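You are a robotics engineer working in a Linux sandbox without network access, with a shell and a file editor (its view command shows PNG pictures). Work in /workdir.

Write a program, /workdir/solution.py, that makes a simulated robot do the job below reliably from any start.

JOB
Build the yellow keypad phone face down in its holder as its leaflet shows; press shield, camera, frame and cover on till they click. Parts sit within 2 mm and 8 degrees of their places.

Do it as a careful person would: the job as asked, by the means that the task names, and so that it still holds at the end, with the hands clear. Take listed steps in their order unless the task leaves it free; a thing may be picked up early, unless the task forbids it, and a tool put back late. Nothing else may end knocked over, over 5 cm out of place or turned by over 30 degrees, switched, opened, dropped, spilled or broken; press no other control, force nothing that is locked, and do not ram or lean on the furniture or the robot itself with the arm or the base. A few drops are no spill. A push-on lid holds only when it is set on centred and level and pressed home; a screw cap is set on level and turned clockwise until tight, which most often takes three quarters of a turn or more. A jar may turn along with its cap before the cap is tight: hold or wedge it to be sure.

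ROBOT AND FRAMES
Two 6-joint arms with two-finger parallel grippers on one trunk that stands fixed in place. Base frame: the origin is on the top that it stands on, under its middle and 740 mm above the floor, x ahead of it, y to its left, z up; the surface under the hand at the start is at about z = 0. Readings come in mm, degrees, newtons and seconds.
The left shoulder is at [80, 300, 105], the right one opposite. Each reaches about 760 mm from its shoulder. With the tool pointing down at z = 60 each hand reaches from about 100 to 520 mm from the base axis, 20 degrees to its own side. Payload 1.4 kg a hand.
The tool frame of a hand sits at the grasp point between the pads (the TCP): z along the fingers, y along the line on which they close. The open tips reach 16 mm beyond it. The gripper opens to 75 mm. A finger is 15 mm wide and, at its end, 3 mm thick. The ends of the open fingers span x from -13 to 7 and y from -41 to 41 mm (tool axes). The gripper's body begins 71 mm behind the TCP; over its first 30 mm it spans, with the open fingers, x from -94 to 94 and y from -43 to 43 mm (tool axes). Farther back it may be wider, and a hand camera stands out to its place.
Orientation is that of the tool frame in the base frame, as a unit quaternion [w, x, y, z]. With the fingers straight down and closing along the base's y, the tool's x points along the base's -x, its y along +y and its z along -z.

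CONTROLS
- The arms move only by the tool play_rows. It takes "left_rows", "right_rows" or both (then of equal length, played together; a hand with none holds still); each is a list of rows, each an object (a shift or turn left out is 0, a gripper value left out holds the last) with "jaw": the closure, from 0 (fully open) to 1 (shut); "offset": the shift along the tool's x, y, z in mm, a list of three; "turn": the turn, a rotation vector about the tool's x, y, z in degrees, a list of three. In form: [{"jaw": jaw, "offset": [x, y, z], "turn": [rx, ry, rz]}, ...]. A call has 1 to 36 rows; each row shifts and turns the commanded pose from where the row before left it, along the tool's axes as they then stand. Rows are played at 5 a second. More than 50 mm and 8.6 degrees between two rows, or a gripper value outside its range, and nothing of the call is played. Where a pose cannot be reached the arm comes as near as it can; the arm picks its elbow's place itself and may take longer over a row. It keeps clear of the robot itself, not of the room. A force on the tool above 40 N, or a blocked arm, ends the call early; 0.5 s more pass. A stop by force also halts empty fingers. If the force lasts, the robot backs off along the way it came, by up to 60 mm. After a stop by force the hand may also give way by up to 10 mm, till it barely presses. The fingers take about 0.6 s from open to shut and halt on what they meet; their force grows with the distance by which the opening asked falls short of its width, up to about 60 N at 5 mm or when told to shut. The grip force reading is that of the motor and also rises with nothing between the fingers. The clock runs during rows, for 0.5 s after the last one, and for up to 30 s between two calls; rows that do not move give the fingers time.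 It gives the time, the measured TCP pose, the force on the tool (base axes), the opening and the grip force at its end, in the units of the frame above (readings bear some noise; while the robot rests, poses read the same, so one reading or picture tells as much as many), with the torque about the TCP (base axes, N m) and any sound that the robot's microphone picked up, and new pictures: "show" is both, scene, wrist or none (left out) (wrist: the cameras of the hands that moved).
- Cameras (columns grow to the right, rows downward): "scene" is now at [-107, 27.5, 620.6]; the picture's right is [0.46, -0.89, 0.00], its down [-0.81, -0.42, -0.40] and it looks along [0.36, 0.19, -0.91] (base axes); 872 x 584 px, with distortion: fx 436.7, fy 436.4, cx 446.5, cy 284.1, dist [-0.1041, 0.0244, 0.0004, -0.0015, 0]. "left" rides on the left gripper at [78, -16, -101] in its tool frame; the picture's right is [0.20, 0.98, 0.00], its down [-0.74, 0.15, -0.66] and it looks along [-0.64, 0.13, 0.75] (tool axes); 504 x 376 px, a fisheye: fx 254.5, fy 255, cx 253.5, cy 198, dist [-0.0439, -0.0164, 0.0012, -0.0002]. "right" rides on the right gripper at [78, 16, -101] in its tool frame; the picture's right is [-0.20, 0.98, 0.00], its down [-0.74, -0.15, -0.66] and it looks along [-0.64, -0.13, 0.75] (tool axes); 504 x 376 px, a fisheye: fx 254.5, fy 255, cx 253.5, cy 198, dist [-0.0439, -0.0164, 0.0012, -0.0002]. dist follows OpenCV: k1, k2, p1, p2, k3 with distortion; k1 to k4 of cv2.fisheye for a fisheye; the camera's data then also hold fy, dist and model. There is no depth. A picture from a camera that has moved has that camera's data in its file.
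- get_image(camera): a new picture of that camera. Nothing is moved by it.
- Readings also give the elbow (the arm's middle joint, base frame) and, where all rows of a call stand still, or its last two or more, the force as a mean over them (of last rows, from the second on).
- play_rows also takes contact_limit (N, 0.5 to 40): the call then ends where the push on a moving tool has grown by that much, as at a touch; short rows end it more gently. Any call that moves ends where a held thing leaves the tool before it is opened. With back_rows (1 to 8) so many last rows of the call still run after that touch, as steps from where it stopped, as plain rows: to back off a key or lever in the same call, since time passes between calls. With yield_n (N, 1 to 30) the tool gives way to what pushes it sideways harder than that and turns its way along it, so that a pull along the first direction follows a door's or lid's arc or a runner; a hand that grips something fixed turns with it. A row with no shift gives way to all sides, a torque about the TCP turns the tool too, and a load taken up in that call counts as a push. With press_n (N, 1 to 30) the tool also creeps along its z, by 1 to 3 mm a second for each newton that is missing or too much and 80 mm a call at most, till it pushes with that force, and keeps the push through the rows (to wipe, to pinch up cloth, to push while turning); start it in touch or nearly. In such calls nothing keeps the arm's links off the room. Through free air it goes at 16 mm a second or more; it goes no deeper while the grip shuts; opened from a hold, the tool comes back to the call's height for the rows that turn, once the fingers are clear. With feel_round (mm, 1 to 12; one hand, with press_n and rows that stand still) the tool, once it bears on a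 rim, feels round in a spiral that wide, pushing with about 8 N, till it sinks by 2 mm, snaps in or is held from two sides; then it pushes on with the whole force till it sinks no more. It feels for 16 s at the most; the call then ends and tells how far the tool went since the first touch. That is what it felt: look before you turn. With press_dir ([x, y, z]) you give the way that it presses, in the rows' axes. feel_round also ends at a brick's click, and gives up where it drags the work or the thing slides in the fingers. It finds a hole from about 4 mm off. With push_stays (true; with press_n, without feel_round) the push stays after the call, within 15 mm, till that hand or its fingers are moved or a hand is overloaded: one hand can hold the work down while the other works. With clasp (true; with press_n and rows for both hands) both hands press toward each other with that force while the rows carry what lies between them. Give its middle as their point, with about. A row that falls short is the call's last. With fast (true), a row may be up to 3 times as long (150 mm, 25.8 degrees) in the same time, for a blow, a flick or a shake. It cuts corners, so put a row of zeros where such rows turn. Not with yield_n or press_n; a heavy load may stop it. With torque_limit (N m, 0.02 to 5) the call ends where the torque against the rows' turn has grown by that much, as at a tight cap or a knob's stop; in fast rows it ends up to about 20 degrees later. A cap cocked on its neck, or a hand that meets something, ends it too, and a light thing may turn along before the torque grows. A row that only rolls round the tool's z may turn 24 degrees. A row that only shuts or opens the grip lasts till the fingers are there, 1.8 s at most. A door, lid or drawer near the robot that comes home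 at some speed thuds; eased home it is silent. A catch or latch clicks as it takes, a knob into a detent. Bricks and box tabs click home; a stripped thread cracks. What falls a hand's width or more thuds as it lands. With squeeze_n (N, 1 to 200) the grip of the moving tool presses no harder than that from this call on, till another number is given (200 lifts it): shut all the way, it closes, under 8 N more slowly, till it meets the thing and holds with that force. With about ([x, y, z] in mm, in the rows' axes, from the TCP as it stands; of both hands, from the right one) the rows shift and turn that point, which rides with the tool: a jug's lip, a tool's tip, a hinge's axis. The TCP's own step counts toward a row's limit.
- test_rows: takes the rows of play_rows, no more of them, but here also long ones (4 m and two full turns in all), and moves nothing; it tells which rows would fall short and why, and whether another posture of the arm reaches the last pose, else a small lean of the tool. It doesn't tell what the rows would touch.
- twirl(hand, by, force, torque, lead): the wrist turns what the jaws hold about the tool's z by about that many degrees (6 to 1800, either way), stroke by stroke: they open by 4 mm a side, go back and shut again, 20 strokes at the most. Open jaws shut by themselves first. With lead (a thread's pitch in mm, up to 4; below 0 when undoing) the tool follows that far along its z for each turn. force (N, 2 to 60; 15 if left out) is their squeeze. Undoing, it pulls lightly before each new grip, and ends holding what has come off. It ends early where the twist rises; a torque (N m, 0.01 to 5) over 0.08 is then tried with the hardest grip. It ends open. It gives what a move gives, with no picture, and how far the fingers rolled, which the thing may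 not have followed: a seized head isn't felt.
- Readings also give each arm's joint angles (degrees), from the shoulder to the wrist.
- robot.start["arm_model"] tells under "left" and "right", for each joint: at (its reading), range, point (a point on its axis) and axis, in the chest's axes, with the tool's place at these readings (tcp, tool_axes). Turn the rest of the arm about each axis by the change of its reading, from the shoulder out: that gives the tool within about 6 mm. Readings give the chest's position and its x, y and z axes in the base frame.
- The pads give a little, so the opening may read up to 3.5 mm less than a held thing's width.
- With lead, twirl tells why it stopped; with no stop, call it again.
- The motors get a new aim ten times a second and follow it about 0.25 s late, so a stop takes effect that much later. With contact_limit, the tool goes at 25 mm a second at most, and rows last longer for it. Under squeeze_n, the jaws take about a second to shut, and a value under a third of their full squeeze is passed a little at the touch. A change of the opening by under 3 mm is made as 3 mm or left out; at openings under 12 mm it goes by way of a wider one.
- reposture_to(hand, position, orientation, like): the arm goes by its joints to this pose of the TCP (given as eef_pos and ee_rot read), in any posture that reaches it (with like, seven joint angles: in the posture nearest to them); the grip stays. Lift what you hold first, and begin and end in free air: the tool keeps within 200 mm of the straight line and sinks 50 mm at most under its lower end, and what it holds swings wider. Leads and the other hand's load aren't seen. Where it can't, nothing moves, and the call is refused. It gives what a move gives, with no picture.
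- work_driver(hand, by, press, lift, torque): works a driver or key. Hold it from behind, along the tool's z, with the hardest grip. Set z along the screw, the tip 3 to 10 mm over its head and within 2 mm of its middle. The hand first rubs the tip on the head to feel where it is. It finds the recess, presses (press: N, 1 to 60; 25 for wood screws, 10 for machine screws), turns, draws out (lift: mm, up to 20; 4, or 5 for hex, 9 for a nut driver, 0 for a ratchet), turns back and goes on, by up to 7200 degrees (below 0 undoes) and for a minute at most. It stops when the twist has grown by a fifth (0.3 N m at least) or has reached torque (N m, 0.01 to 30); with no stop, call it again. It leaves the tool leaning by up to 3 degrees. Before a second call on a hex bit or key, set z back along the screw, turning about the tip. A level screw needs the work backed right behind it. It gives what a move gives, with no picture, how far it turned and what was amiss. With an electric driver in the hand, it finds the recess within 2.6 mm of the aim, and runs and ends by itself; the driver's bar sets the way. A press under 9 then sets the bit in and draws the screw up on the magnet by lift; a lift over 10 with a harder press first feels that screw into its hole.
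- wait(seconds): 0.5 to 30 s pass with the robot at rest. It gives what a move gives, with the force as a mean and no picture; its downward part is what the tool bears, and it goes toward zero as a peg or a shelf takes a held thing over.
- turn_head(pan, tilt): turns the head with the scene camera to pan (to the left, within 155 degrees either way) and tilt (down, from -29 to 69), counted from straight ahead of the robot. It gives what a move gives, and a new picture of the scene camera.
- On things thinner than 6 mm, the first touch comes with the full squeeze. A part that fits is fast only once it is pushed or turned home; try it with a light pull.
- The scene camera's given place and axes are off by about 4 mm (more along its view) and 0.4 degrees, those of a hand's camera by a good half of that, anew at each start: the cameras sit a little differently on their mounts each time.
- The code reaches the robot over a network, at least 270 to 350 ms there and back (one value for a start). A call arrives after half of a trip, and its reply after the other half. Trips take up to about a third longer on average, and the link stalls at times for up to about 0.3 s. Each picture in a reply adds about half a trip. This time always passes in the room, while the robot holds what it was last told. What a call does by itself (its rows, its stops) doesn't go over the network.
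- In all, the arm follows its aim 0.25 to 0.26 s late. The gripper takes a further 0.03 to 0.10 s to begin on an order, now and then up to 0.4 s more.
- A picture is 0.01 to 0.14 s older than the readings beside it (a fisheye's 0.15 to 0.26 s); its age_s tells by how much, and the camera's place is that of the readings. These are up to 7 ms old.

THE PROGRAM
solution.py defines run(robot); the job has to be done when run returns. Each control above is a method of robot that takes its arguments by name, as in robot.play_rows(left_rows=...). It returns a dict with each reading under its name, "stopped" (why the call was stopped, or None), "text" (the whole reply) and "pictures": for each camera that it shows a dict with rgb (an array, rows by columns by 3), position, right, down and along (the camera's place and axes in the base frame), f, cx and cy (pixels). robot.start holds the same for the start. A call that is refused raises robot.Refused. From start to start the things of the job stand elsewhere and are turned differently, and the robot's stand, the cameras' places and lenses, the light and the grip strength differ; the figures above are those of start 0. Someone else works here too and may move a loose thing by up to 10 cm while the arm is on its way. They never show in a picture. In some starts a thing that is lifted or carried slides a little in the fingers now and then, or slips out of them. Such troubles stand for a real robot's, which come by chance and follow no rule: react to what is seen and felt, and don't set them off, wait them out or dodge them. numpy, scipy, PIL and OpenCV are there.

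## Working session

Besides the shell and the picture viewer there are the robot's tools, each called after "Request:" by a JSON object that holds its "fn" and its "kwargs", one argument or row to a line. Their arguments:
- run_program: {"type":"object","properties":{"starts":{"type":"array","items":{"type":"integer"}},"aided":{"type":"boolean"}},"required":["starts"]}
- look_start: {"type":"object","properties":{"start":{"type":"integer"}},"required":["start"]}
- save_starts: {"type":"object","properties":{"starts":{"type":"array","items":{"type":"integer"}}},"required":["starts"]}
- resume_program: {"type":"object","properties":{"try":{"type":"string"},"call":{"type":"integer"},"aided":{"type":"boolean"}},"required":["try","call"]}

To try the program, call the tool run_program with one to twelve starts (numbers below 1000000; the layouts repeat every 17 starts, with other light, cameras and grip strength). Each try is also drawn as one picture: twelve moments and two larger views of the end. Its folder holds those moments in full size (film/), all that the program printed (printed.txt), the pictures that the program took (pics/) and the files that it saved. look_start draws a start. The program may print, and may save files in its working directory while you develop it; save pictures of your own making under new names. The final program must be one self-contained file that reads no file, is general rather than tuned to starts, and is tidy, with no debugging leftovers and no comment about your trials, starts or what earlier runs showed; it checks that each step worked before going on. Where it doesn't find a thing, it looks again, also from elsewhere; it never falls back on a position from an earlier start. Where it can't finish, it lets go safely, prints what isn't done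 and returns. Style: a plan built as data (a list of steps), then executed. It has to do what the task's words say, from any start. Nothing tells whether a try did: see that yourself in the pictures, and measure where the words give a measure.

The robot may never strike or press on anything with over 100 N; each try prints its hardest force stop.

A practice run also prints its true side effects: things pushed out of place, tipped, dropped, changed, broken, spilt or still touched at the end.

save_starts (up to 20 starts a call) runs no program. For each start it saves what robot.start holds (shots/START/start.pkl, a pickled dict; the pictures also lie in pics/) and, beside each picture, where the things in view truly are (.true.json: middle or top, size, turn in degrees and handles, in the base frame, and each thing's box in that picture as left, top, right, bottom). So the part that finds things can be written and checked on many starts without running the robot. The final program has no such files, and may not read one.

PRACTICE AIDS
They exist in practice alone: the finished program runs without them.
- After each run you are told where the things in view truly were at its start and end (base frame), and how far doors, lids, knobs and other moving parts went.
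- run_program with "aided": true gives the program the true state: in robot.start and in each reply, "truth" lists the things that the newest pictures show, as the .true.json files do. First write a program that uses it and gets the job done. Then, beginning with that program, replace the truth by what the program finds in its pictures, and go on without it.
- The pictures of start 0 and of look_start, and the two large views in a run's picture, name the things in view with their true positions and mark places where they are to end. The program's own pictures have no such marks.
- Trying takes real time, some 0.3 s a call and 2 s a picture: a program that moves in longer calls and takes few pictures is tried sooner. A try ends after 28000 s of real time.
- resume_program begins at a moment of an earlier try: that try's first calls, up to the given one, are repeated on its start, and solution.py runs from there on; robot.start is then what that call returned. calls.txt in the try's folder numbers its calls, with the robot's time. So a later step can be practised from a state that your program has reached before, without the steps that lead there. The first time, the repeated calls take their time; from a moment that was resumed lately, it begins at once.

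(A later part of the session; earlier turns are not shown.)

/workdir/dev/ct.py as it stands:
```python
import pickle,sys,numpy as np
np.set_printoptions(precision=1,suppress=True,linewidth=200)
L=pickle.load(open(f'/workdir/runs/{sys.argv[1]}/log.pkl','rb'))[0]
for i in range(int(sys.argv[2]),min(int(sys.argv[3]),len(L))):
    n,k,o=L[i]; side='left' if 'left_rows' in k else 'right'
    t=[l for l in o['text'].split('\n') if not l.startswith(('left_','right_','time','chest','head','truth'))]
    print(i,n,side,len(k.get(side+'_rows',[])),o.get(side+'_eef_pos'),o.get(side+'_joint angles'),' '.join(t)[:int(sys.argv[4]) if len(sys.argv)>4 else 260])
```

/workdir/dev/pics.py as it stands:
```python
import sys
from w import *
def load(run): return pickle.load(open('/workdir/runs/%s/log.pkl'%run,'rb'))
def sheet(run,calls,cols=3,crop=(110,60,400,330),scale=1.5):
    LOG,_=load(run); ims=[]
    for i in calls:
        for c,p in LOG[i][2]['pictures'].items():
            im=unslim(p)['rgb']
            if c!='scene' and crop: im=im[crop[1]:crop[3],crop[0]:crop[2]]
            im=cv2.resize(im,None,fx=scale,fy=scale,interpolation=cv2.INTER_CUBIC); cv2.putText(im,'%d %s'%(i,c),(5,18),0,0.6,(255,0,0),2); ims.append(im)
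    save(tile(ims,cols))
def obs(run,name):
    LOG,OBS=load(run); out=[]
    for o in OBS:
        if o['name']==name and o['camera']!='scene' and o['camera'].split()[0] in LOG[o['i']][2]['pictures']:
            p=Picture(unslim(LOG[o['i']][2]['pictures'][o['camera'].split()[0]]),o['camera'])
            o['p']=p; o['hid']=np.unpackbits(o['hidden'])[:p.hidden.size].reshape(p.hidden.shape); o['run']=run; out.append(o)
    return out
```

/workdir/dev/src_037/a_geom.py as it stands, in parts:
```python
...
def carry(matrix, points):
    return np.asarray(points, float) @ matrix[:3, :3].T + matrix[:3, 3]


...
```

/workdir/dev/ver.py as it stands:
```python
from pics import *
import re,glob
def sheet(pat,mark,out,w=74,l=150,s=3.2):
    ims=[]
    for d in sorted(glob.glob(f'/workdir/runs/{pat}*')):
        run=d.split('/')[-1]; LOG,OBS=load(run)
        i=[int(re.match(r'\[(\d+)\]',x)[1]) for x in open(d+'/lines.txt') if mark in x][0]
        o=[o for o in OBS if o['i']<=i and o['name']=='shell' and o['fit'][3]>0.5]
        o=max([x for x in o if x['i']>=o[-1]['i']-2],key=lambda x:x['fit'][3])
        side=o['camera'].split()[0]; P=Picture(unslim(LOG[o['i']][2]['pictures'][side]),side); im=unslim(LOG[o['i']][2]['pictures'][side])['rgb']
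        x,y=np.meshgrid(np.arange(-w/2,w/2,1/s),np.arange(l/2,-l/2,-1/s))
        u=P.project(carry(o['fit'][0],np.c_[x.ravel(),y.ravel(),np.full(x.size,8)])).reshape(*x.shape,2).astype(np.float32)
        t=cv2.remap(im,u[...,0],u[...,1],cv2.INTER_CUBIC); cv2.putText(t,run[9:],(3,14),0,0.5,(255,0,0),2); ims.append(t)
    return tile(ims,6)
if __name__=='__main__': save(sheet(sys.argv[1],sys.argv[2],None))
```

View /workdir/tmp/v1.png

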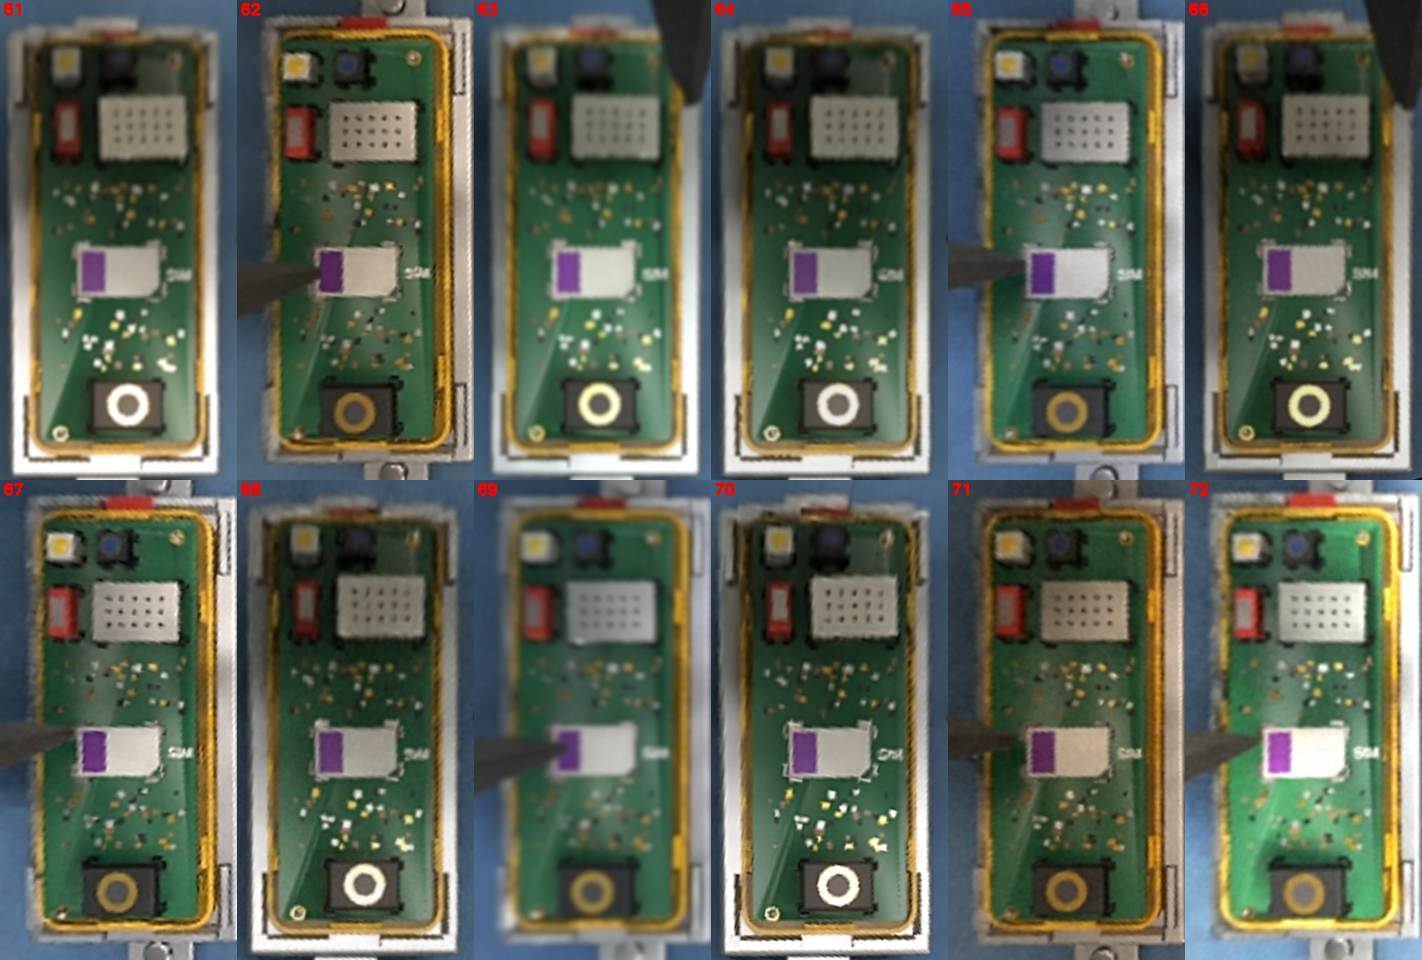

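View /workdir/tmp/v0.png

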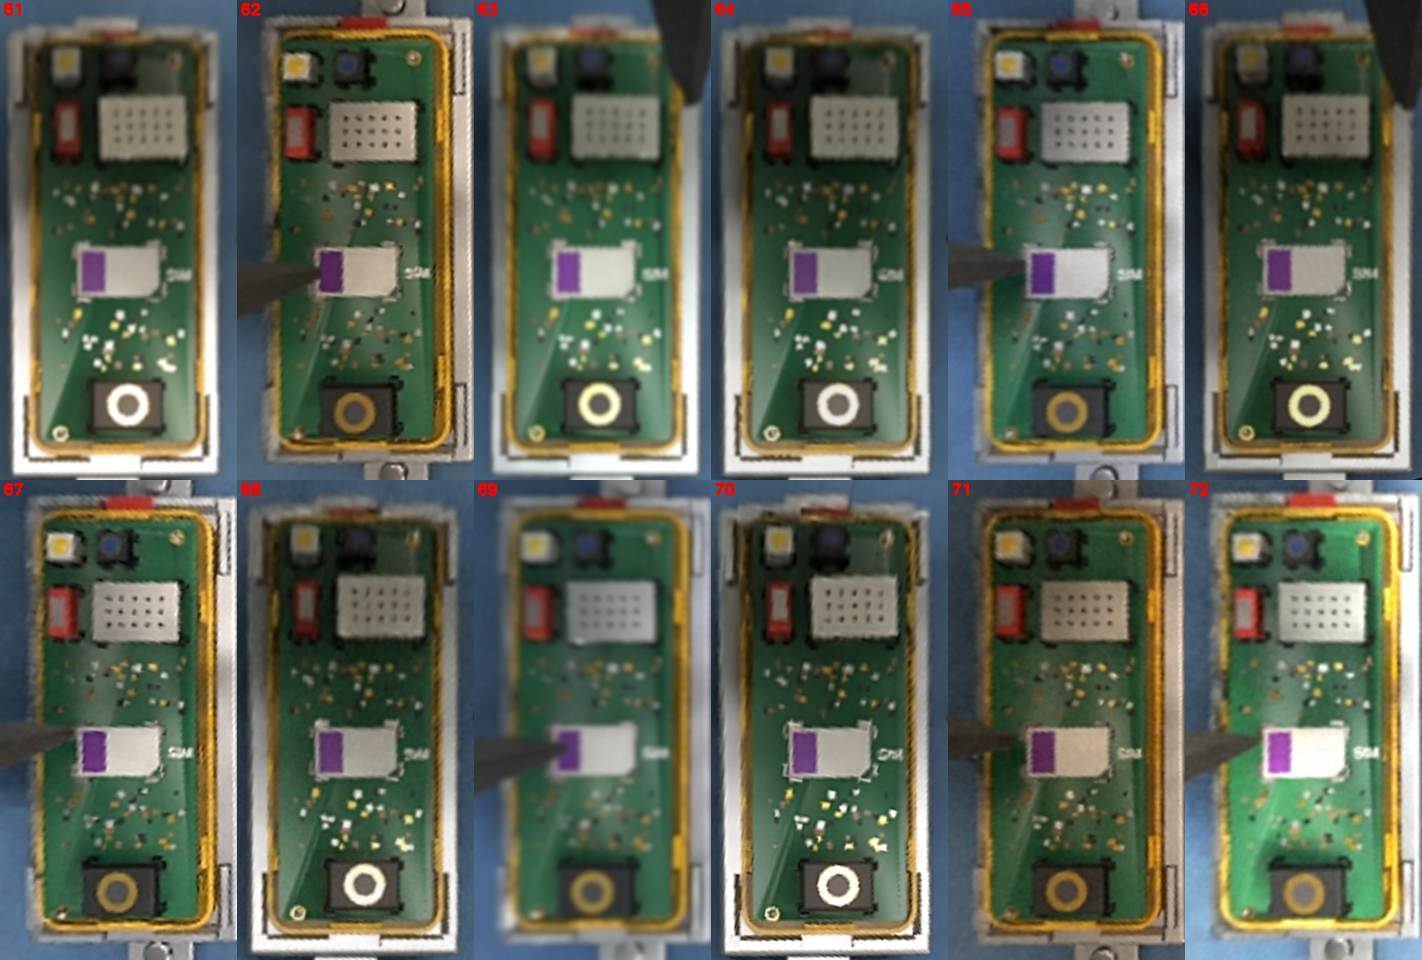

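```bash
cd /workdir/dev; python - <<'EOF'
s=open('ver.py').read()
s=s.replace("o['name']=='shell' and o['fit'][3]>0.5]","o['name']==out and o['fit'][3]>0.5]").replace("carry(o['fit'][0],np.c_[x.ravel(),y.ravel(),np.full(x.size,8)])","carry(o['root'],np.c_[x.ravel(),y.ravel(),np.full(x.size,32)])").replace("sys.argv[2],None","sys.argv[2],sys.argv[3]").replace("s=3.2","s=2.6")
open('ver.py','w').write(s)
EOF
python ver.py 038 "===== press frame" frame && cp ../tmp/a.png ../tmp/v1.png; python ver.py 038 "===== fit cover" battery && cp ../tmp/a.png ../tmp/v0.png; python -c "
import cv2,numpy as np
a,b=cv2.imread('../tmp/v1.png'),cv2.imread('../tmp/v0.png'); cv2.imwrite('../tmp/a.png',cv2.resize(np.hstack([a,b]),None,fx=0.8,fy=0.8,interpolation=cv2.INTER_AREA))"
```

```text
(no output)
```

View /workdir/tmp/a.png

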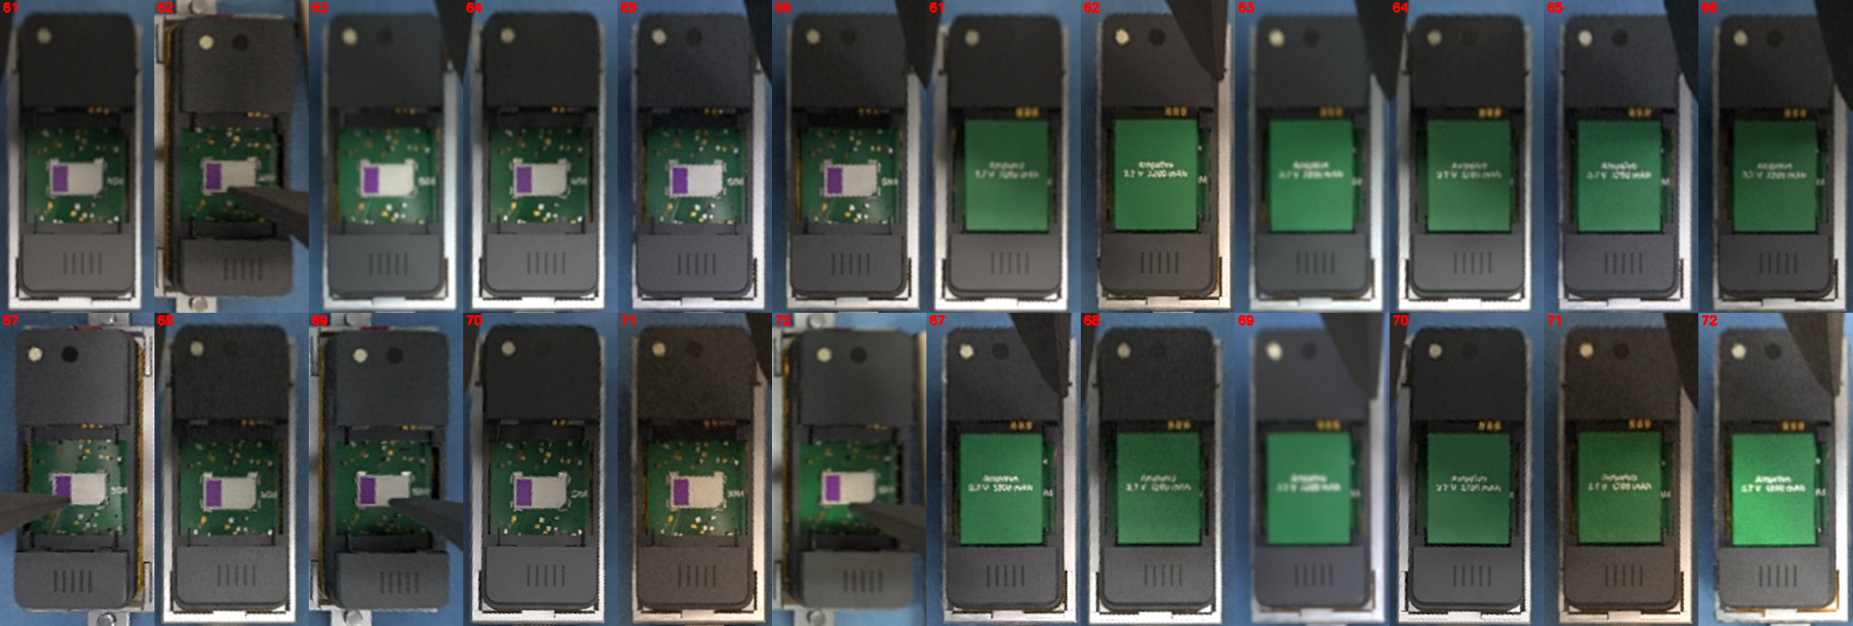

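```bash
cd /workdir; ls tmp | head -50; ls runs/00[2-6]*/ | head -40; grep -il leaflet dev/*.py | head; grep -l "Refused" runs/*/lines.txt runs/*/printed.txt | head
```

```text
a.png
b.png
leaf.png
sc0.png
sc12.png
sc16.png
sc4.png
sc8.png
scall.png
v0.png
v1.png
runs/002_start1/:
pics

runs/003_start1/:
calls.txt
film
film.png
log.pkl
pics
printed.txt
solution.py

runs/004_start10/:
calls.txt
film
film.png
log.pkl
pics
printed.txt
solution.py

runs/005_start13/:
calls.txt
film
film.png
log.pkl
pics
printed.txt
solution.py

runs/006_start7/:
calls.txt
film
film.png
log.pkl
pics
printed.txt
solution.py
runs/014_start0/lines.txt
runs/014_start9/lines.txt
runs/032_start1/lines.txt
runs/032_start26/lines.txt
runs/032_start29/lines.txt
runs/032_start4/lines.txt
runs/014_start0/printed.txt
runs/014_start9/printed.txt
runs/032_start1/printed.txt
runs/032_start26/printed.txt
```

View /workdir/tmp/leaf.png

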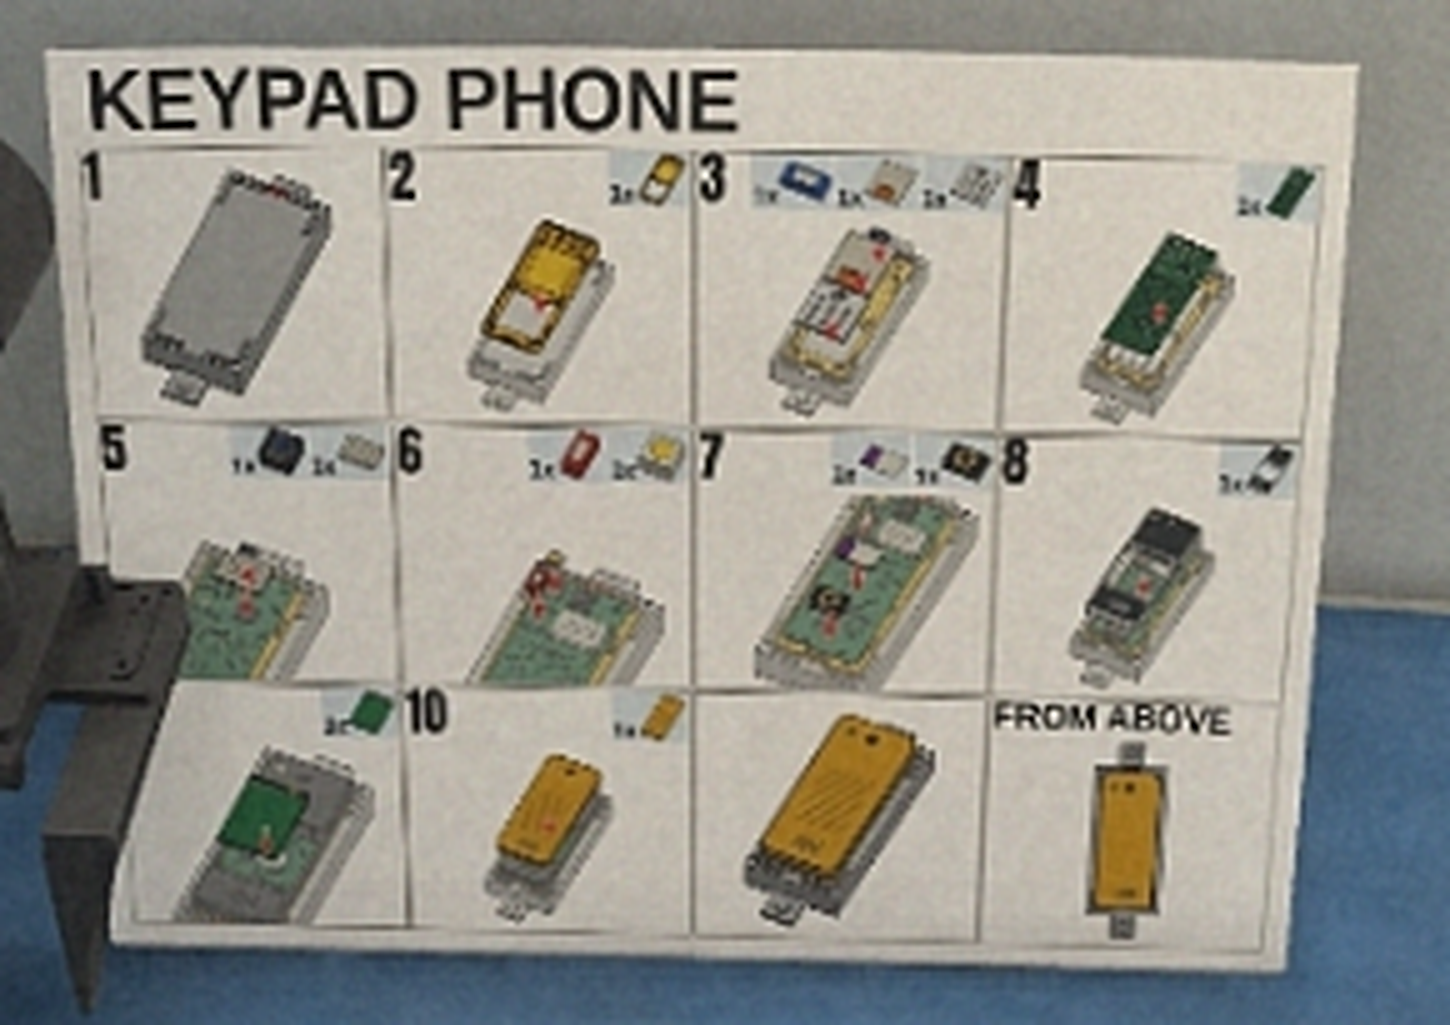

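```bash
cd /workdir; grep -h "Refused" runs/*/lines.txt | cut -c1-220 | sort | uniq -c
```

```text
      4 Refused: 0.3 is not a number from 1 to 200
      1 Refused: row 18 steps farther than a row can; nothing moved
      1 Refused: row 4 steps farther than a row can; nothing moved
```

```bash
cd /workdir; ls runs/038_start61/pics | wc -l; ls runs/038_start61/pics | tail -4; f(){ grep -v "   see\|scout\|propped" runs/038_start$1/lines.txt | awk -v a=$2 -v b=$3 '{i=substr($1,2)+0} i>=a&&i<=b' | sed 's/\[None, None, None, None\]//' | cut -c1-175; echo; }; f 72 60 110; f 72 235 285; f 71 340 365
```

```text
738
546_left.json
546_left.png
547_left.json
547_left.png
[60]   in hand [ 0.15  0.02 -0.46  0.01 -1.44 -0.01] 15.20
[68]   lined [-1.11  0.79  9.23  0.08  1.06 -0.42] 6
[69]   down  [-0.56  0.37  0.65 -0.83  0.26 -0.42] [-0.56  0.37] True [-3.4, -2.4, 2.0] 
[75] RESULT earpiece [-1.96  2.47  1.44 -3.38  2.55  6.08] misfit 22.03 3 
[84] right earpiece kind (0, 90, 0) hold [  0.     2.22   3.45  11.77 -11.77  89.44] open 28 clear 0.30 to shell [ 0.  55.9  1.6  0.   0.   0. ] tip 0.00 cost 32.41
[90]   pick err [ 0.9   0.11  0.06 -1.74  2.49  0.39]
[91] TROUBLE the fingers did not close on the earpiece
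[96]  confirm earpiece 0.84 [403.56 -28.27  24.59   4.11   3.33 -84.63] 4.83 3 
[96]   way earpiece 0.76 [0.73 0.73 0.89] [142670.3  139630.73  54647.28]
[96]  FOUND earpiece holder [403.57 -28.15  23.75   0.11   0.07 -84.68] 
[106] right earpiece kind (0, 90, 1) hold [  0.     1.66   4.21  19.61 -19.61  88.44] open 19.50 clear 0.30 to shell [ 0.  55.9  1.6  0.   0.   0. ] tip 0.00 cost 53.19
[109]   feel earpiece -0.46
[109]   pick err [-0.14  0.39 -0.51  0.08  0.02  0.52]

[240]   lined [ 2.15  1.18 15.58 -0.72  0.25 -0.02] 7
[241]   down  [ 1.59  0.93  1.35 -0.59  1.55  0.07] [1.59 0.93] True [-2.2, 2.9, 1.4] 
[250]   lined [ 3.77  3.17 18.3   0.23  0.79  0.04] 7
[251]   down  [ 2.48  1.95  1.16 -0.82  2.39  0.08] [2.48 1.95] True [-2.4, 2.6, 2.5] 
[257] RESULT board [ 3.59  2.28  2.18  1.29  4.96 -0.12] misfit 4.06 3 
[257] right board kind (0, 90, 0) hold [ 0.    0.9  -0.85  0.    0.   90.  ] open 60 clear 0.66 to shell [ 0.   -0.1   6.15  0.    0.    0.  ] tip 0.00 cost 12.33
[264] TROUBLE the fingers do not get round the board
[269]  confirm board 0.58 [346.72 -33.29  30.84   5.2    2.66 -90.03] 5.26 3 
[269]  FOUND board holder [346.71 -33.34  31.18   5.2    2.66 -90.03] 
[269] right board kind (0, 90, 0) hold [ 0.    0.9  -1.35  0.    0.   90.  ] open 60 clear 1.03 to shell [ 0.   -0.1   6.15  0.    0.    0.  ] tip 0.00 cost 32.35
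[272]   feel board -2.83
[280]   pick err [ 0.72  0.23 -0.38  0.69 -1.74 -0.14]
[282]   in hand [ 0.86  0.04 -0.55  0.49 -1.96  0.07] 47.00
[283]   in hand [ 0.87  0.06 -0.6   0.62 -1.96  0.05] 47.00

[345]   pick err [-0.79  0.09 -0.23  0.24 -1.33  0.57]
[350] TROUBLE the fingers did not close on the sim
[356]  confirm sim 0.89 [ 481.21 -322.57   12.75    1.29    0.44  -90.24] 1.23 3 
[356]  FOUND sim small rack [ 481.21 -322.58   12.87    0.03    0.01  -90.25] 
[356] right sim kind (0, 90, 0) hold [ 0.    0.89 -1.79  7.85 -7.85 89.75] open 37 clear 3.75 to board [  0.  -10.    1.1   0.    0.    0. ] tip 0.00 cost 27.40
```

```bash
cd /workdir; f(){ grep -v "scout\|propped" runs/038_start$1/lines.txt | awk -v a=$2 -v b=$3 '{i=substr($1,2)+0} i>=a&&i<=b' | sed 's/\[None, None, None, None\]//' | cut -c1-150; echo; }; f 72 205 241 | grep -v "see holder" | tail -48; cd dev; python ct.py 038_start72 229 241 2>&1 | cut -c1-200 | tail -14; grep -h "lined" ../runs/038*/lines.txt | awk '{print $NF}' | sort | uniq -c
```

```text
[209]    see board m 0.83 l 0.65109146 v 0.94 s 1.85 [ 0.02 -0.08  0.12 -0.27 -0.22  0.03]
[209]   in hand [-0.91 -0.03 -0.21  0.35 -0.17 -0.03] 47.00
[210]    see shell m 0.73 l 0.17529617 v 0.16 s 0.93 [ 0.04  0.25 -0.24 -0.02  0.08 -0.12]
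[210]    see board m 0.85 l 0.6630131 v 0.95 s 0.71 [-0.04 -0.07 -0.01  0.02 -0.07 -0.03]
[211]    see shell m 0.82 l 0.17455807 v 0.15 s 0.80 [-0.06  0.39 -0.36  0.03  0.04  0.03]
[212]    see shell m 0.77 l 0.121049866 v 0.11 s 0.44 [ 0.04  0.12 -0.02  0.    0.04 -0.04]
[213]    see shell m 0.83 l 0.17812914 v 0.15 s 1.10 [-0.1   0.57 -0.38  0.01  0.03  0.04]
[214]    see shell m 0.78 l 0.11153438 v 0.10 s 0.43 [ 0.    0.15 -0.12  0.02  0.05 -0.03]
[215]    see shell m 0.78 l 0.1676303 v 0.14 s 0.67 [-0.   -0.17 -0.03  0.05  0.05  0.01]
[216]    see shell m 0.84 l 0.18330258 v 0.16 s 0.57 [ 0.02  0.23 -0.14  0.    0.06  0.  ]
[217]    see shell m 0.76 l 0.16501476 v 0.14 s 0.91 [-0.01 -0.38  0.2   0.03  0.05 -0.02]
[218]    see shell m 0.80 l 0.17383833 v 0.14 s 0.70 [-0.02 -0.28  0.15  0.03  0.04 -0.  ]
[218]   lined [ 0.67  0.48  8.61  0.16 -0.54 -0.15] 7
[219]    see shell m 0.80 l 0.25102162 v 0.21 s 2.02 [-0.26 -0.42 -0.05 -0.    0.   -0.06]
[219]    see board m 0.85 l 0.59501505 v 0.95 s 1.12 [ 0.02 -0.08  0.26  0.05 -0.07  0.04]
[219]   down  [-0.41  0.01 -1.3  -0.72  0.51 -0.01] [-0.15 -1.44] True [-0.5, 1.7, 2.3] 
[220]    see shell m 0.85 l 0.17306767 v 0.14 s 1.31 [-0.24  0.01 -0.24  0.04  0.04  0.  ]
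[221]    see shell m 0.83 l 0.1610959 v 0.13 s 1.98 [-0.23 -0.46  0.1   0.04  0.01 -0.07]
[222]    see shell m 0.86 l 0.16716515 v 0.14 s 1.40 [-0.26  0.56 -0.49  0.02  0.02 -0.02]
[222]   lined [ 0.25  0.29  4.69 -0.51  0.02  0.07] 2
[223]    see shell m 0.80 l 0.2550042 v 0.21 s 0.80 [-0.11  0.3  -0.4  -0.03  0.01  0.03]
[223]    see board m 0.85 l 0.6057087 v 0.94 s 3.09 [ 0.05 -0.22  0.57  0.32  0.01  0.08]
[223]   down  [ 0.05  0.4  -1.48 -0.79  0.59  0.07] [ 0.35 -1.24] True [-2.4, 2.0, 0.5] 
[224]    see shell m 0.83 l 0.20565894 v 0.17 s 1.36 [ 0.27 -0.11 -0.   -0.    0.06  0.  ]
[225]    see shell m 0.84 l 0.17712045 v 0.14 s 1.33 [ 0.13  0.2  -0.35  0.03  0.04  0.06]
[226]    see shell m 0.83 l 0.16325718 v 0.13 s 1.37 [ 0.12 -0.18 -0.15  0.06  0.07  0.08]
[227]    see shell m 0.82 l 0.17222421 v 0.15 s 1.29 [ 0.21  0.11 -0.18  0.03  0.05  0.02]
[228]    see shell m 0.83 l 0.16574787 v 0.14 s 1.46 [ 0.13  0.17 -0.27  0.03  0.06  0.11]
[229]    see shell m 0.83 l 0.17141697 v 0.14 s 1.55 [ 0.25  0.08 -0.15  0.04  0.05  0.05]
[230]    see shell m 0.84 l 0.17529583 v 0.14 s 2.17 [ 0.26  0.49 -0.38  0.02  0.08  0.08]
[230]   lined [ 0.02  0.76  3.46 -0.42  0.37 -0.01] 6
[231]    see shell m 0.79 l 0.24707928 v 0.21 s 0.75 [ 0.06  0.1  -0.26 -0.02  0.03  0.01]
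[231]    see board m 0.85 l 0.6032498 v 0.94 s 2.75 [ 0.02 -0.02  0.5   0.18 -0.09  0.08]
[231]   down  [ 0.    0.69 -1.88 -0.95  0.98  0.05] [ 0.39 -1.39] True [-2.4, 2.2, -0.4] 
[232]    see shell m 0.79 l 0.16669166 v 0.14 s 1.56 [ 0.29 -0.19  0.06  0.05  0.06  0.02]
[233]    see shell m 0.84 l 0.16890557 v 0.14 s 1.73 [ 0.24  0.35 -0.21  0.02  0.04  0.04]
[234]    see shell m 0.83 l 0.17305353 v 0.14 s 2.27 [ 0.3   0.52 -0.2  -0.01  0.07  0.03]
[235]    see shell m 0.75 l 0.11967176 v 0.12 s 1.57 [ 0.23  0.07 -0.23  0.04  0.05  0.06]
[236]    see shell m 0.76 l 0.16013105 v 0.14 s 1.59 [ 0.18  0.31 -0.31  0.03  0.05  0.08]
[237]    see shell m 0.76 l 0.16596815 v 0.14 s 1.93 [ 0.28  0.23 -0.03 -0.01  0.06  0.07]
[238]    see shell m 0.72 l 0.16471496 v 0.16 s 1.64 [ 0.29 -0.07 -0.05  0.03  0.09  0.03]
[239]    see shell m 0.72 l 0.1832938 v 0.17 s 1.66 [ 0.24  0.05 -0.27  0.04  0.08  0.03]
[240]   lined [ 2.15  1.18 15.58 -0.72  0.25 -0.02] 7
[241]    see shell m 0.78 l 0.20969379 v 0.20 s 0.84 [ 0.08  0.17 -0.29  0.    0.05 -0.  ]
[241]    see board m 0.86 l 0.626739 v 0.94 s 1.49 [-0.03  0.11  0.3   1.3  -0.11  0.09]
[241]    see board m 0.86 l 0.626739 v 0.94 s 1.49 [-0.03  0.11  0.3   1.3  -0.11  0.09]
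[241]   down  [ 1.59  0.93  1.35 -0.59  1.55  0.07] [1.59 0.93] True [-2.2, 2.9, 1.4] 

229 play_rows left 4 [340.9, -36.4, 53.0] [50.7, 34.4, 0.0, 75.1, 59.1, 102.3, 46.5] left joints allow a turn about the tool's z of: [170.0, -70.0]
230 play_rows left 4 [340.7, -35.8, 52.7] [50.7, 34.4, 0.0, 75.1, 59.3, 102.3, 46.5] left joints allow a turn about the tool's z of: [170.0, -70.0]
231 play_rows left 6 [340.5, -35.7, 46.9] [50.7, 35.5, 0.0, 74.8, 59.5, 102.3, 46.5] left joints allow a turn about the tool's z of: [170.0, -70.0]
232 play_rows left 4 [340.8, -37.1, 53.5] [50.7, 34.8, 0.0, 74.4, 59.8, 102.3, 46.5] left joints allow a turn about the tool's z of: [170.0, -70.0]
233 play_rows left 4 [339.9, -36.0, 53.7] [50.7, 34.8, 0.0, 74.3, 60.2, 102.0, 46.5] left joints allow a turn about the tool's z of: [170.0, -70.0]
234 play_rows left 4 [340.3, -36.2, 56.3] [50.6, 34.8, 0.0, 73.7, 60.8, 102.0, 46.4] left joints allow a turn about the tool's z of: [170.0, -70.0]
235 play_rows left 4 [341.6, -37.7, 56.6] [50.6, 34.8, 0.0, 73.7, 60.3, 102.0, 46.5] left joints allow a turn about the tool's z of: [170.0, -70.0]
236 play_rows left 4 [340.9, -36.3, 58.2] [50.6, 34.8, 0.0, 73.2, 61.1, 102.0, 46.5] left joints allow a turn about the tool's z of: [170.0, -70.0]
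237 play_rows left 4 [341.2, -37.3, 59.9] [50.6, 34.8, 0.0, 72.8, 61.4, 102.0, 46.5] left joints allow a turn about the tool's z of: [170.0, -70.0]
238 play_rows left 4 [341.2, -38.5, 62.7] [50.7, 34.8, 0.0, 72.3, 61.7, 102.0, 46.5] left joints allow a turn about the tool's z of: [170.0, -70.0]
239 play_rows left 4 [341.3, -38.6, 63.5] [50.7, 34.8, 0.0, 72.1, 61.9, 102.0, 46.5] left joints allow a turn about the tool's z of: [170.0, -70.0]
240 play_rows left 4 [340.9, -37.7, 64.7] [50.7, 34.8, 0.0, 71.8, 62.4, 102.0, 46.5] left joints allow a turn about the tool's z of: [170.0, -70.0]
     26 0
     38 1
     54 2
     24 3
     23 4
     27 5
     27 6
     53 7
```

```bash
cd /workdir/dev; cat > creep.py <<'EOF'
import pickle,glob,re,sys,numpy as np,collections
np.set_printoptions(precision=2,suppress=True,linewidth=200)
R=[]
for d in sorted(glob.glob('/workdir/runs/%s*'%sys.argv[1])):
    L=pickle.load(open(d+'/log.pkl','rb'))[0]; part=None
    for l in open(d+'/lines.txt'):
        if '=====' in l: part=l.split()[-1]
        m=re.match(r'\[(\d+)\]   lined \[(.*)\] (\d)',l)
        if m:
            i,n=int(m[1]),int(m[3]); side='left' if 'left_rows' in L[i][1] else 'right'
            conv=n<7; k=n if conv else 8
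            q=np.array([L[j][2][side+'_joint angles'] for j in range(i-k,i+1)])[:,[0,1,3,4,5,6]]
            R.append((d[-2:],part,i,n,np.diff(q,axis=0),np.array(m[2].split(),float)))
pickle.dump(R,open('/workdir/tmp/creep.pkl','wb'))
D=np.vstack([r[4] for r in R]); print('rms',np.sqrt((D**2).mean(0)),'frac>0.15',(abs(D)>0.15).mean(0), 'mean',D.mean(0))
print(collections.Counter((r[1],r[3]==7) for r in R))
for r in R:
    if r[3]==7: print(r[0],r[1],r[2],'sum',r[4].sum(0)[:3],'pitch',r[4][:,3].round(1),'yaw',r[4][:,4].round(1),r[5][:3])
EOF
python creep.py 038
```

```text
rms [0.08 0.12 0.1  0.24 0.17 0.06] frac>0.15 [0.06 0.02 0.08 0.45 0.26 0.02] mean [-0.   -0.   -0.02  0.02 -0.   -0.  ]
Counter({('board', False): 29, ('speaker', False): 25, ('earpiece', False): 22, ('camera', False): 22, ('keypad', False): 16, ('display', False): 14, ('motor', False): 13, ('sim', False): 13, ('shell', False): 12, ('lamp', False): 12, ('frame', False): 11, ('battery', False): 11, ('cover', False): 11, ('shield', False): 8, ('board', True): 7, ('motor', True): 6, ('lamp', True): 5, ('keypad', True): 5, ('cover', True): 5, ('camera', True): 4, ('shield', True): 4, ('earpiece', True): 4, ('speaker', True): 4, ('sim', True): 4, ('frame', True): 3, ('battery', True): 1, ('display', True): 1})
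61 motor 260 sum [-0.1  0.   0. ] pitch [ 0.3  0.2 -0.3  0.   0.   0.3  0.   0.1] yaw [-0.4  0.2  0.   0.   0.   0.   0.   0. ] [-0.02 -0.27  4.67]
61 motor 270 sum [ 0.2  0.  -0.2] pitch [ 0.1  0.3 -0.3  0.   0.1  0.3 -0.3  0.2] yaw [ 0.   0.   0.   0.   0.   0.1 -0.1  0. ] [-0.19  0.64  6.62]
62 board 148 sum [ 0.1  0.  -0.5] pitch [ 0.4 -0.4  0.4 -0.1  0.4 -0.4  0.6  0. ] yaw [0. 0. 0. 0. 0. 0. 0. 0.] [ 0.05 -0.85  4.56]
62 camera 190 sum [-0.1  0.   0. ] pitch [0.2 0.  0.1 0.  0.  0.  0.1 0.4] yaw [0. 0. 0. 0. 0. 0. 0. 0.] [ 1.03 -1.57  5.89]
62 shield 242 sum [0.1 0.  0. ] pitch [-0.2 -0.1  0.  -0.1  0.   0.   0.   0.2] yaw [ 0.   0.1  0.3 -0.3  0.1  0.1  0.   0. ] [ 0.63 -0.03  8.1 ]
62 frame 364 sum [ 0.   0.5 -0.3] pitch [ 0.5  0.   0.2 -0.4  0.   0.   0.   0. ] yaw [-0.1 -0.1  0.1  0.  -0.4  0.3  0.   0. ] [ 1.14  1.14 10.55]
63 earpiece 77 sum [ 0.   0.  -0.7] pitch [ 0.1  0.  -0.4  0.6 -0.2  0.   0.4 -0.2] yaw [ 0.   0.1  0.   0.  -0.1  0.   0.1  0. ] [-0.58  2.23 11.16]
63 shield 248 sum [-0.1  0.1 -0.2] pitch [ 0.   0.   0.   0.1 -0.1  0.2 -0.2  0.5] yaw [ 0.   0.3 -0.3  0.   0.1  0.   0.   0.1] [-0.16  1.08 10.41]
63 lamp 311 sum [ 0.   0.  -0.1] pitch [-0.2  0.6 -0.1 -0.6  0.   0.   0.6 -0.1] yaw [ 0.   0.   0.1 -0.1  0.   0.   0.1  0. ] [ 0.52 -0.23  9.46]
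64 shield 205 sum [0. 0. 0.] pitch [-0.3  0.3 -0.4  0.   0.6 -0.2  0.   0. ] yaw [ 0.1  0.5 -0.2  0.2  0.  -0.1  0.   0. ] [-0.43 -0.99  9.82]
64 lamp 265 sum [-0.1  0.8  0.4] pitch [-0.5  0.  -0.1  0.3 -0.2  0.3 -0.3  0.1] yaw [ 0.   0.1 -0.4  0.2  0.1  0.1  0.1 -0.1] [-0.34 -1.36  7.11]
64 lamp 286 sum [-0.2 -0.2 -0.3] pitch [ 0.1  0.5 -0.1  0.   0.3 -0.1  0.   0. ] yaw [ 0.1  0.   0.   0.   0.1 -0.1  0.   0. ] [-0.48 -1.92 10.89]
65 keypad 77 sum [-0.2  0.  -0.1] pitch [ 0.3 -0.2  0.1  0.   0.   0.   0.   0. ] yaw [ 0.   0.   0.   0.3 -0.4  0.3 -0.4  0.4] [-0.55  1.94  8.1 ]
65 speaker 390 sum [-0.1 -0.1  0. ] pitch [-0.4  0.2 -0.1  0.   0.   0.3 -0.5  0.2] yaw [ 0.   0.   0.   0.  -0.1  0.   0.1 -0.1] [-0.84  1.56  8.06]
65 battery 490 sum [-0.1  1.2  0.2] pitch [-0.3 -0.1  0.   0.   0.   0.  -0.1  0.1] yaw [-0.4  0.4  0.   0.  -0.7  0.4  0.3 -0.2] [-0.71  0.89  8.08]
66 board 175 sum [-0.1 -0.1  0. ] pitch [ 0.  -0.1 -0.3  0.1  0.1  0.5 -0.1 -0.2] yaw [ 0.1  0.3 -0.1 -0.3  0.1  0.   0.   0.1] [-0.54  0.62  6.38]
66 board 184 sum [-0.1 -1.2  0. ] pitch [-0.1  0.  -0.2  0.3  0.  -0.2 -0.1  0.2] yaw [0.  0.1 0.  0.1 0.  0.  0.  0. ] [-0.1   1.22  6.07]
66 motor 275 sum [ 0.  -0.6  0.6] pitch [ 0.  -0.3 -0.1 -0.1  0.1  0.2 -0.2 -0.1] yaw [0.  0.  0.1 0.  0.  0.  0.  0. ] [-0.1   0.03  2.24]
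66 motor 285 sum [-0.1 -0.1 -0.1] pitch [-0.4  0.3  0.   0.1 -0.2  0.1 -0.2  0.3] yaw [ 0.3 -0.2 -0.3  0.3  0.  -0.1  0.1  0. ] [-0.09  1.53  7.6 ]
66 cover 476 sum [-0.1  0.   0.1] pitch [-0.2  0.   0.3  0.   0.  -0.2  0.1 -0.2] yaw [ 0.1  0.  -0.1  0.1  0.   0.  -0.2  0.1] [-1.05  1.45  9.4 ]
67 keypad 86 sum [-0.1  0.  -0.1] pitch [-0.6  0.5  0.   0.   0.1 -0.2  0.3 -0.1] yaw [ 0.1  0.   0.2 -0.4  0.3  0.   0.   0. ] [0.11 0.39 6.46]
67 keypad 96 sum [-0.1  0.   0.1] pitch [ 0.1 -0.3  0.1  0.   0.2 -0.4  0.2  0.2] yaw [-0.1  0.   0.   0.   0.   0.   0.   0. ] [-0.09  0.33  8.23]
67 keypad 110 sum [-0.1 -1.3 -0.1] pitch [ 0.   0.1  0.   0.1  0.   0.3 -0.1 -0.1] yaw [ 0.  -0.4  0.  -0.1  0.   0.   0.   0. ] [-1.17 -0.1   9.15]
67 sim 367 sum [ 0.   0.  -0.1] pitch [ 0.2  0.  -0.1  0.   0.   0.   0.   0. ] yaw [-0.2 -0.1 -0.1  0.2  0.   0.   0.   0. ] [-1.11  0.08  8.39]
68 earpiece 60 sum [ 0.1 -1.4  0.2] pitch [ 0.1 -0.1 -0.6  0.5  0.  -0.5  0.4  0. ] yaw [ 0.1  0.   0.   0.1 -0.1  0.   0.1 -0.1] [0.23 1.8  9.05]
68 motor 242 sum [ 0.1 -0.1  0. ] pitch [ 0.   0.3 -0.3  0.2  0.  -0.3  0.   0.4] yaw [ 0.  -0.1  0.   0.1 -0.1  0.   0.   0.1] [0.96 0.78 8.29]
68 sim 359 sum [-0.5 -0.1 -0.1] pitch [ 0.4  0.4  0.1  0.  -0.1  0.5 -0.2 -0.1] yaw [-0.4  0.1 -0.3  0.5 -0.4  0.1 -0.2  0. ] [-0.95  0.69  8.06]
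68 sim 369 sum [-0.3  0.  -0.1] pitch [ 0.3  0.3  0.   0.3 -0.3  0.1 -0.1  0. ] yaw [-0.4 -0.1  0.   0.  -0.6  0.5 -0.4  0. ] [0.27 1.31 8.57]
68 speaker 419 sum [0.2 0.1 0. ] pitch [ 0.4 -0.2 -0.3  0.1  0.   0.5 -0.2  0. ] yaw [ 0.2  0.3 -0.1  0.   0.   0.   0.   0.2] [0.53 0.9  5.71]
69 display 124 sum [-0.1 -0.1 -0.3] pitch [ 0.9 -0.4  0.1 -0.1  0.1  0.   0.2 -0.4] yaw [-0.5  0.1 -0.1  0.   0.1  0.4 -0.4  0. ] [1.97 0.96 9.01]
69 camera 191 sum [ 0.1  0.1 -0.5] pitch [-0.1 -0.1  0.  -0.1  0.1  0.4 -0.4  0.3] yaw [-0.4  0.   0.3 -0.1  0.   0.   0.   0. ] [-1.24  1.68  9.05]
69 camera 200 sum [-0.1 -0.5 -0.4] pitch [-0.2  0.5  0.   0.2 -0.3  0.   0.8 -0.4] yaw [ 0.1 -0.2 -0.2  0.1  0.   0.1  0.  -0.1] [-1.11  0.82  5.94]
69 camera 212 sum [-0.1  0.1 -0.5] pitch [0.2 0.  0.  0.  0.  0.  0.  0.1] yaw [-0.4  0.5 -0.3  0.   0.   0.   0.  -0.1] [-1.07  1.88 10.87]
69 lamp 359 sum [-0.1  0.6  1. ] pitch [-0.5  0.3 -0.6  0.   0.  -0.5  0.4 -0.2] yaw [-0.5  0.   0.   0.   0.   0.   0.   0. ] [-0.34  0.38  3.52]
69 speaker 405 sum [0.3 0.  0.2] pitch [-0.1 -0.1 -0.4  0.4 -0.4  0.6 -0.6  0. ] yaw [0.3 0.  0.  0.  0.  0.  0.  0. ] [-1.49  1.    7.39]
69 frame 455 sum [0.1 0.  0.7] pitch [-0.2  0.   0.5 -0.8  0.1 -0.5  0.4  0. ] yaw [-0.2  0.   0.   0.   0.   0.   0.   0. ] [ 0.32 -0.45  7.91]
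69 cover 514 sum [ 0.1  0.  -0.2] pitch [ 0.   0.   0.  -0.1  0.2  0.   0.  -0.1] yaw [ 0.5 -0.1 -0.1  0.   0.   0.1  0.   0.2] [ 1.02  1.88 11.11]
69 cover 523 sum [-0.2 -0.9  0.1] pitch [-0.4  0.7 -0.6  0.   0.3  0.   0.   0.1] yaw [ 0.  -0.3  0.1  0.2  0.  -0.1 -0.1 -0.1] [0.75 0.49 6.28]
69 cover 541 sum [-0.1  0.   0. ] pitch [ 0.4  0.   0.   0.  -0.1  0.1  0.   0. ] yaw [-0.4  0.   0.  -0.4  0.   0.4  0.  -0.5] [ 0.73 -0.43  5.7 ]
69 cover 551 sum [-0.1  0.   0.2] pitch [-0.1 -0.2  0.2 -0.3  0.1  0.   0.2 -0.5] yaw [ 0.3  0.1  0.  -0.1  0.1  0.   0.   0. ] [1.56 1.66 9.24]
70 shield 201 sum [ 0.1  0.9 -0.4] pitch [ 0.   0.   0.   0.1 -0.1  0.   0.1  0. ] yaw [ 0.  -0.2  0.  -0.5  0.3 -0.2  0.3 -0.3] [-0.93 -1.48  9.88]
70 sim 288 sum [-0.3 -0.1 -0.1] pitch [-0.2  0.   0.   0.4 -0.1  0.   0.   0. ] yaw [-0.2  0.   0.   0.   0.  -0.2 -0.1 -0.1] [0.12 0.85 7.89]
71 earpiece 65 sum [-0.1  0.7 -0.2] pitch [ 0.  -0.4  0.3 -0.2  0.1  0.   0.3  0. ] yaw [ 0.   0.1  0.2  0.3 -0.1 -0.1 -0.1  0. ] [-0.73  1.56  8.42]
71 earpiece 74 sum [-0.1 -0.9 -1.3] pitch [ 0.   0.4  0.   0.2  0.   0.5 -0.1  0.3] yaw [-0.1  0.   0.1  0.  -0.1 -0.2  0.3  0. ] [-1.06  2.77 14.25]
71 keypad 113 sum [ 0.   0.1 -0.8] pitch [ 0.   0.1  0.1  0.1  0.2  0.4 -0.2  0. ] yaw [-0.3  0.1  0.1  0.   0.   0.   0.1  0. ] [-2.16  2.31 10.48]
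71 board 207 sum [-0.1  0.2 -0.2] pitch [ 0.   0.5 -0.6  0.4  0.  -0.1  0.1  0. ] yaw [ 0.   0.   0.   0.   0.  -0.1  0.3 -0.2] [-0.05  0.97  4.92]
71 lamp 327 sum [ 0.4  0.4 -0.1] pitch [-0.1 -0.3  0.5 -0.3  0.4 -0.1  0.   0.2] yaw [ 0.1  0.4  0.   0.  -0.1  0.1  0.   0. ] [-0.9  -0.76  8.47]
71 speaker 400 sum [ 0.1  0.  -0.5] pitch [-0.2 -0.3  0.2  0.   0.1  0.   0.2  0.1] yaw [ 0.   0.   0.   0.   0.   0.   0.  -0.1] [-1.41  1.98  9.97]
72 board 218 sum [ 0.1  1.2 -0.1] pitch [ 0.  -0.3  0.2  0.   0.   0.2 -0.3  0.3] yaw [-0.2  0.   0.  -0.3  0.5  0.   0.   0. ] [0.67 0.48 8.61]
72 board 240 sum [ 0.   0.  -2.6] pitch [ 0.4  0.6 -0.5  0.8  0.3  0.3  0.2  0.5] yaw [-0.3  0.   0.   0.   0.   0.   0.   0. ] [ 2.15  1.18 15.58]
72 board 250 sum [-0.1  0.  -2.2] pitch [0.7 0.1 0.  0.  0.5 0.4 0.3 0.3] yaw [ 0.2  0.   0.   0.   0.   0.  -0.1  0. ] [ 3.77  3.17 18.3 ]
72 motor 386 sum [-0.2 -0.1  1.3] pitch [-1.1  0.2 -0.2 -0.1 -0.1 -0.7  0.1  0. ] yaw [ 0.   0.   0.   0.1 -0.1  0.1 -0.1 -0.2] [ 0.4   0.04 -0.13]
72 frame 505 sum [0.1 0.7 0.2] pitch [ 0.3 -0.4  0.  -0.1  0.3 -0.4  0.2  0. ] yaw [ 0.2 -0.4  0.1  0.3 -0.2  0.   0.2 -0.1] [1.16 0.35 6.48]
```

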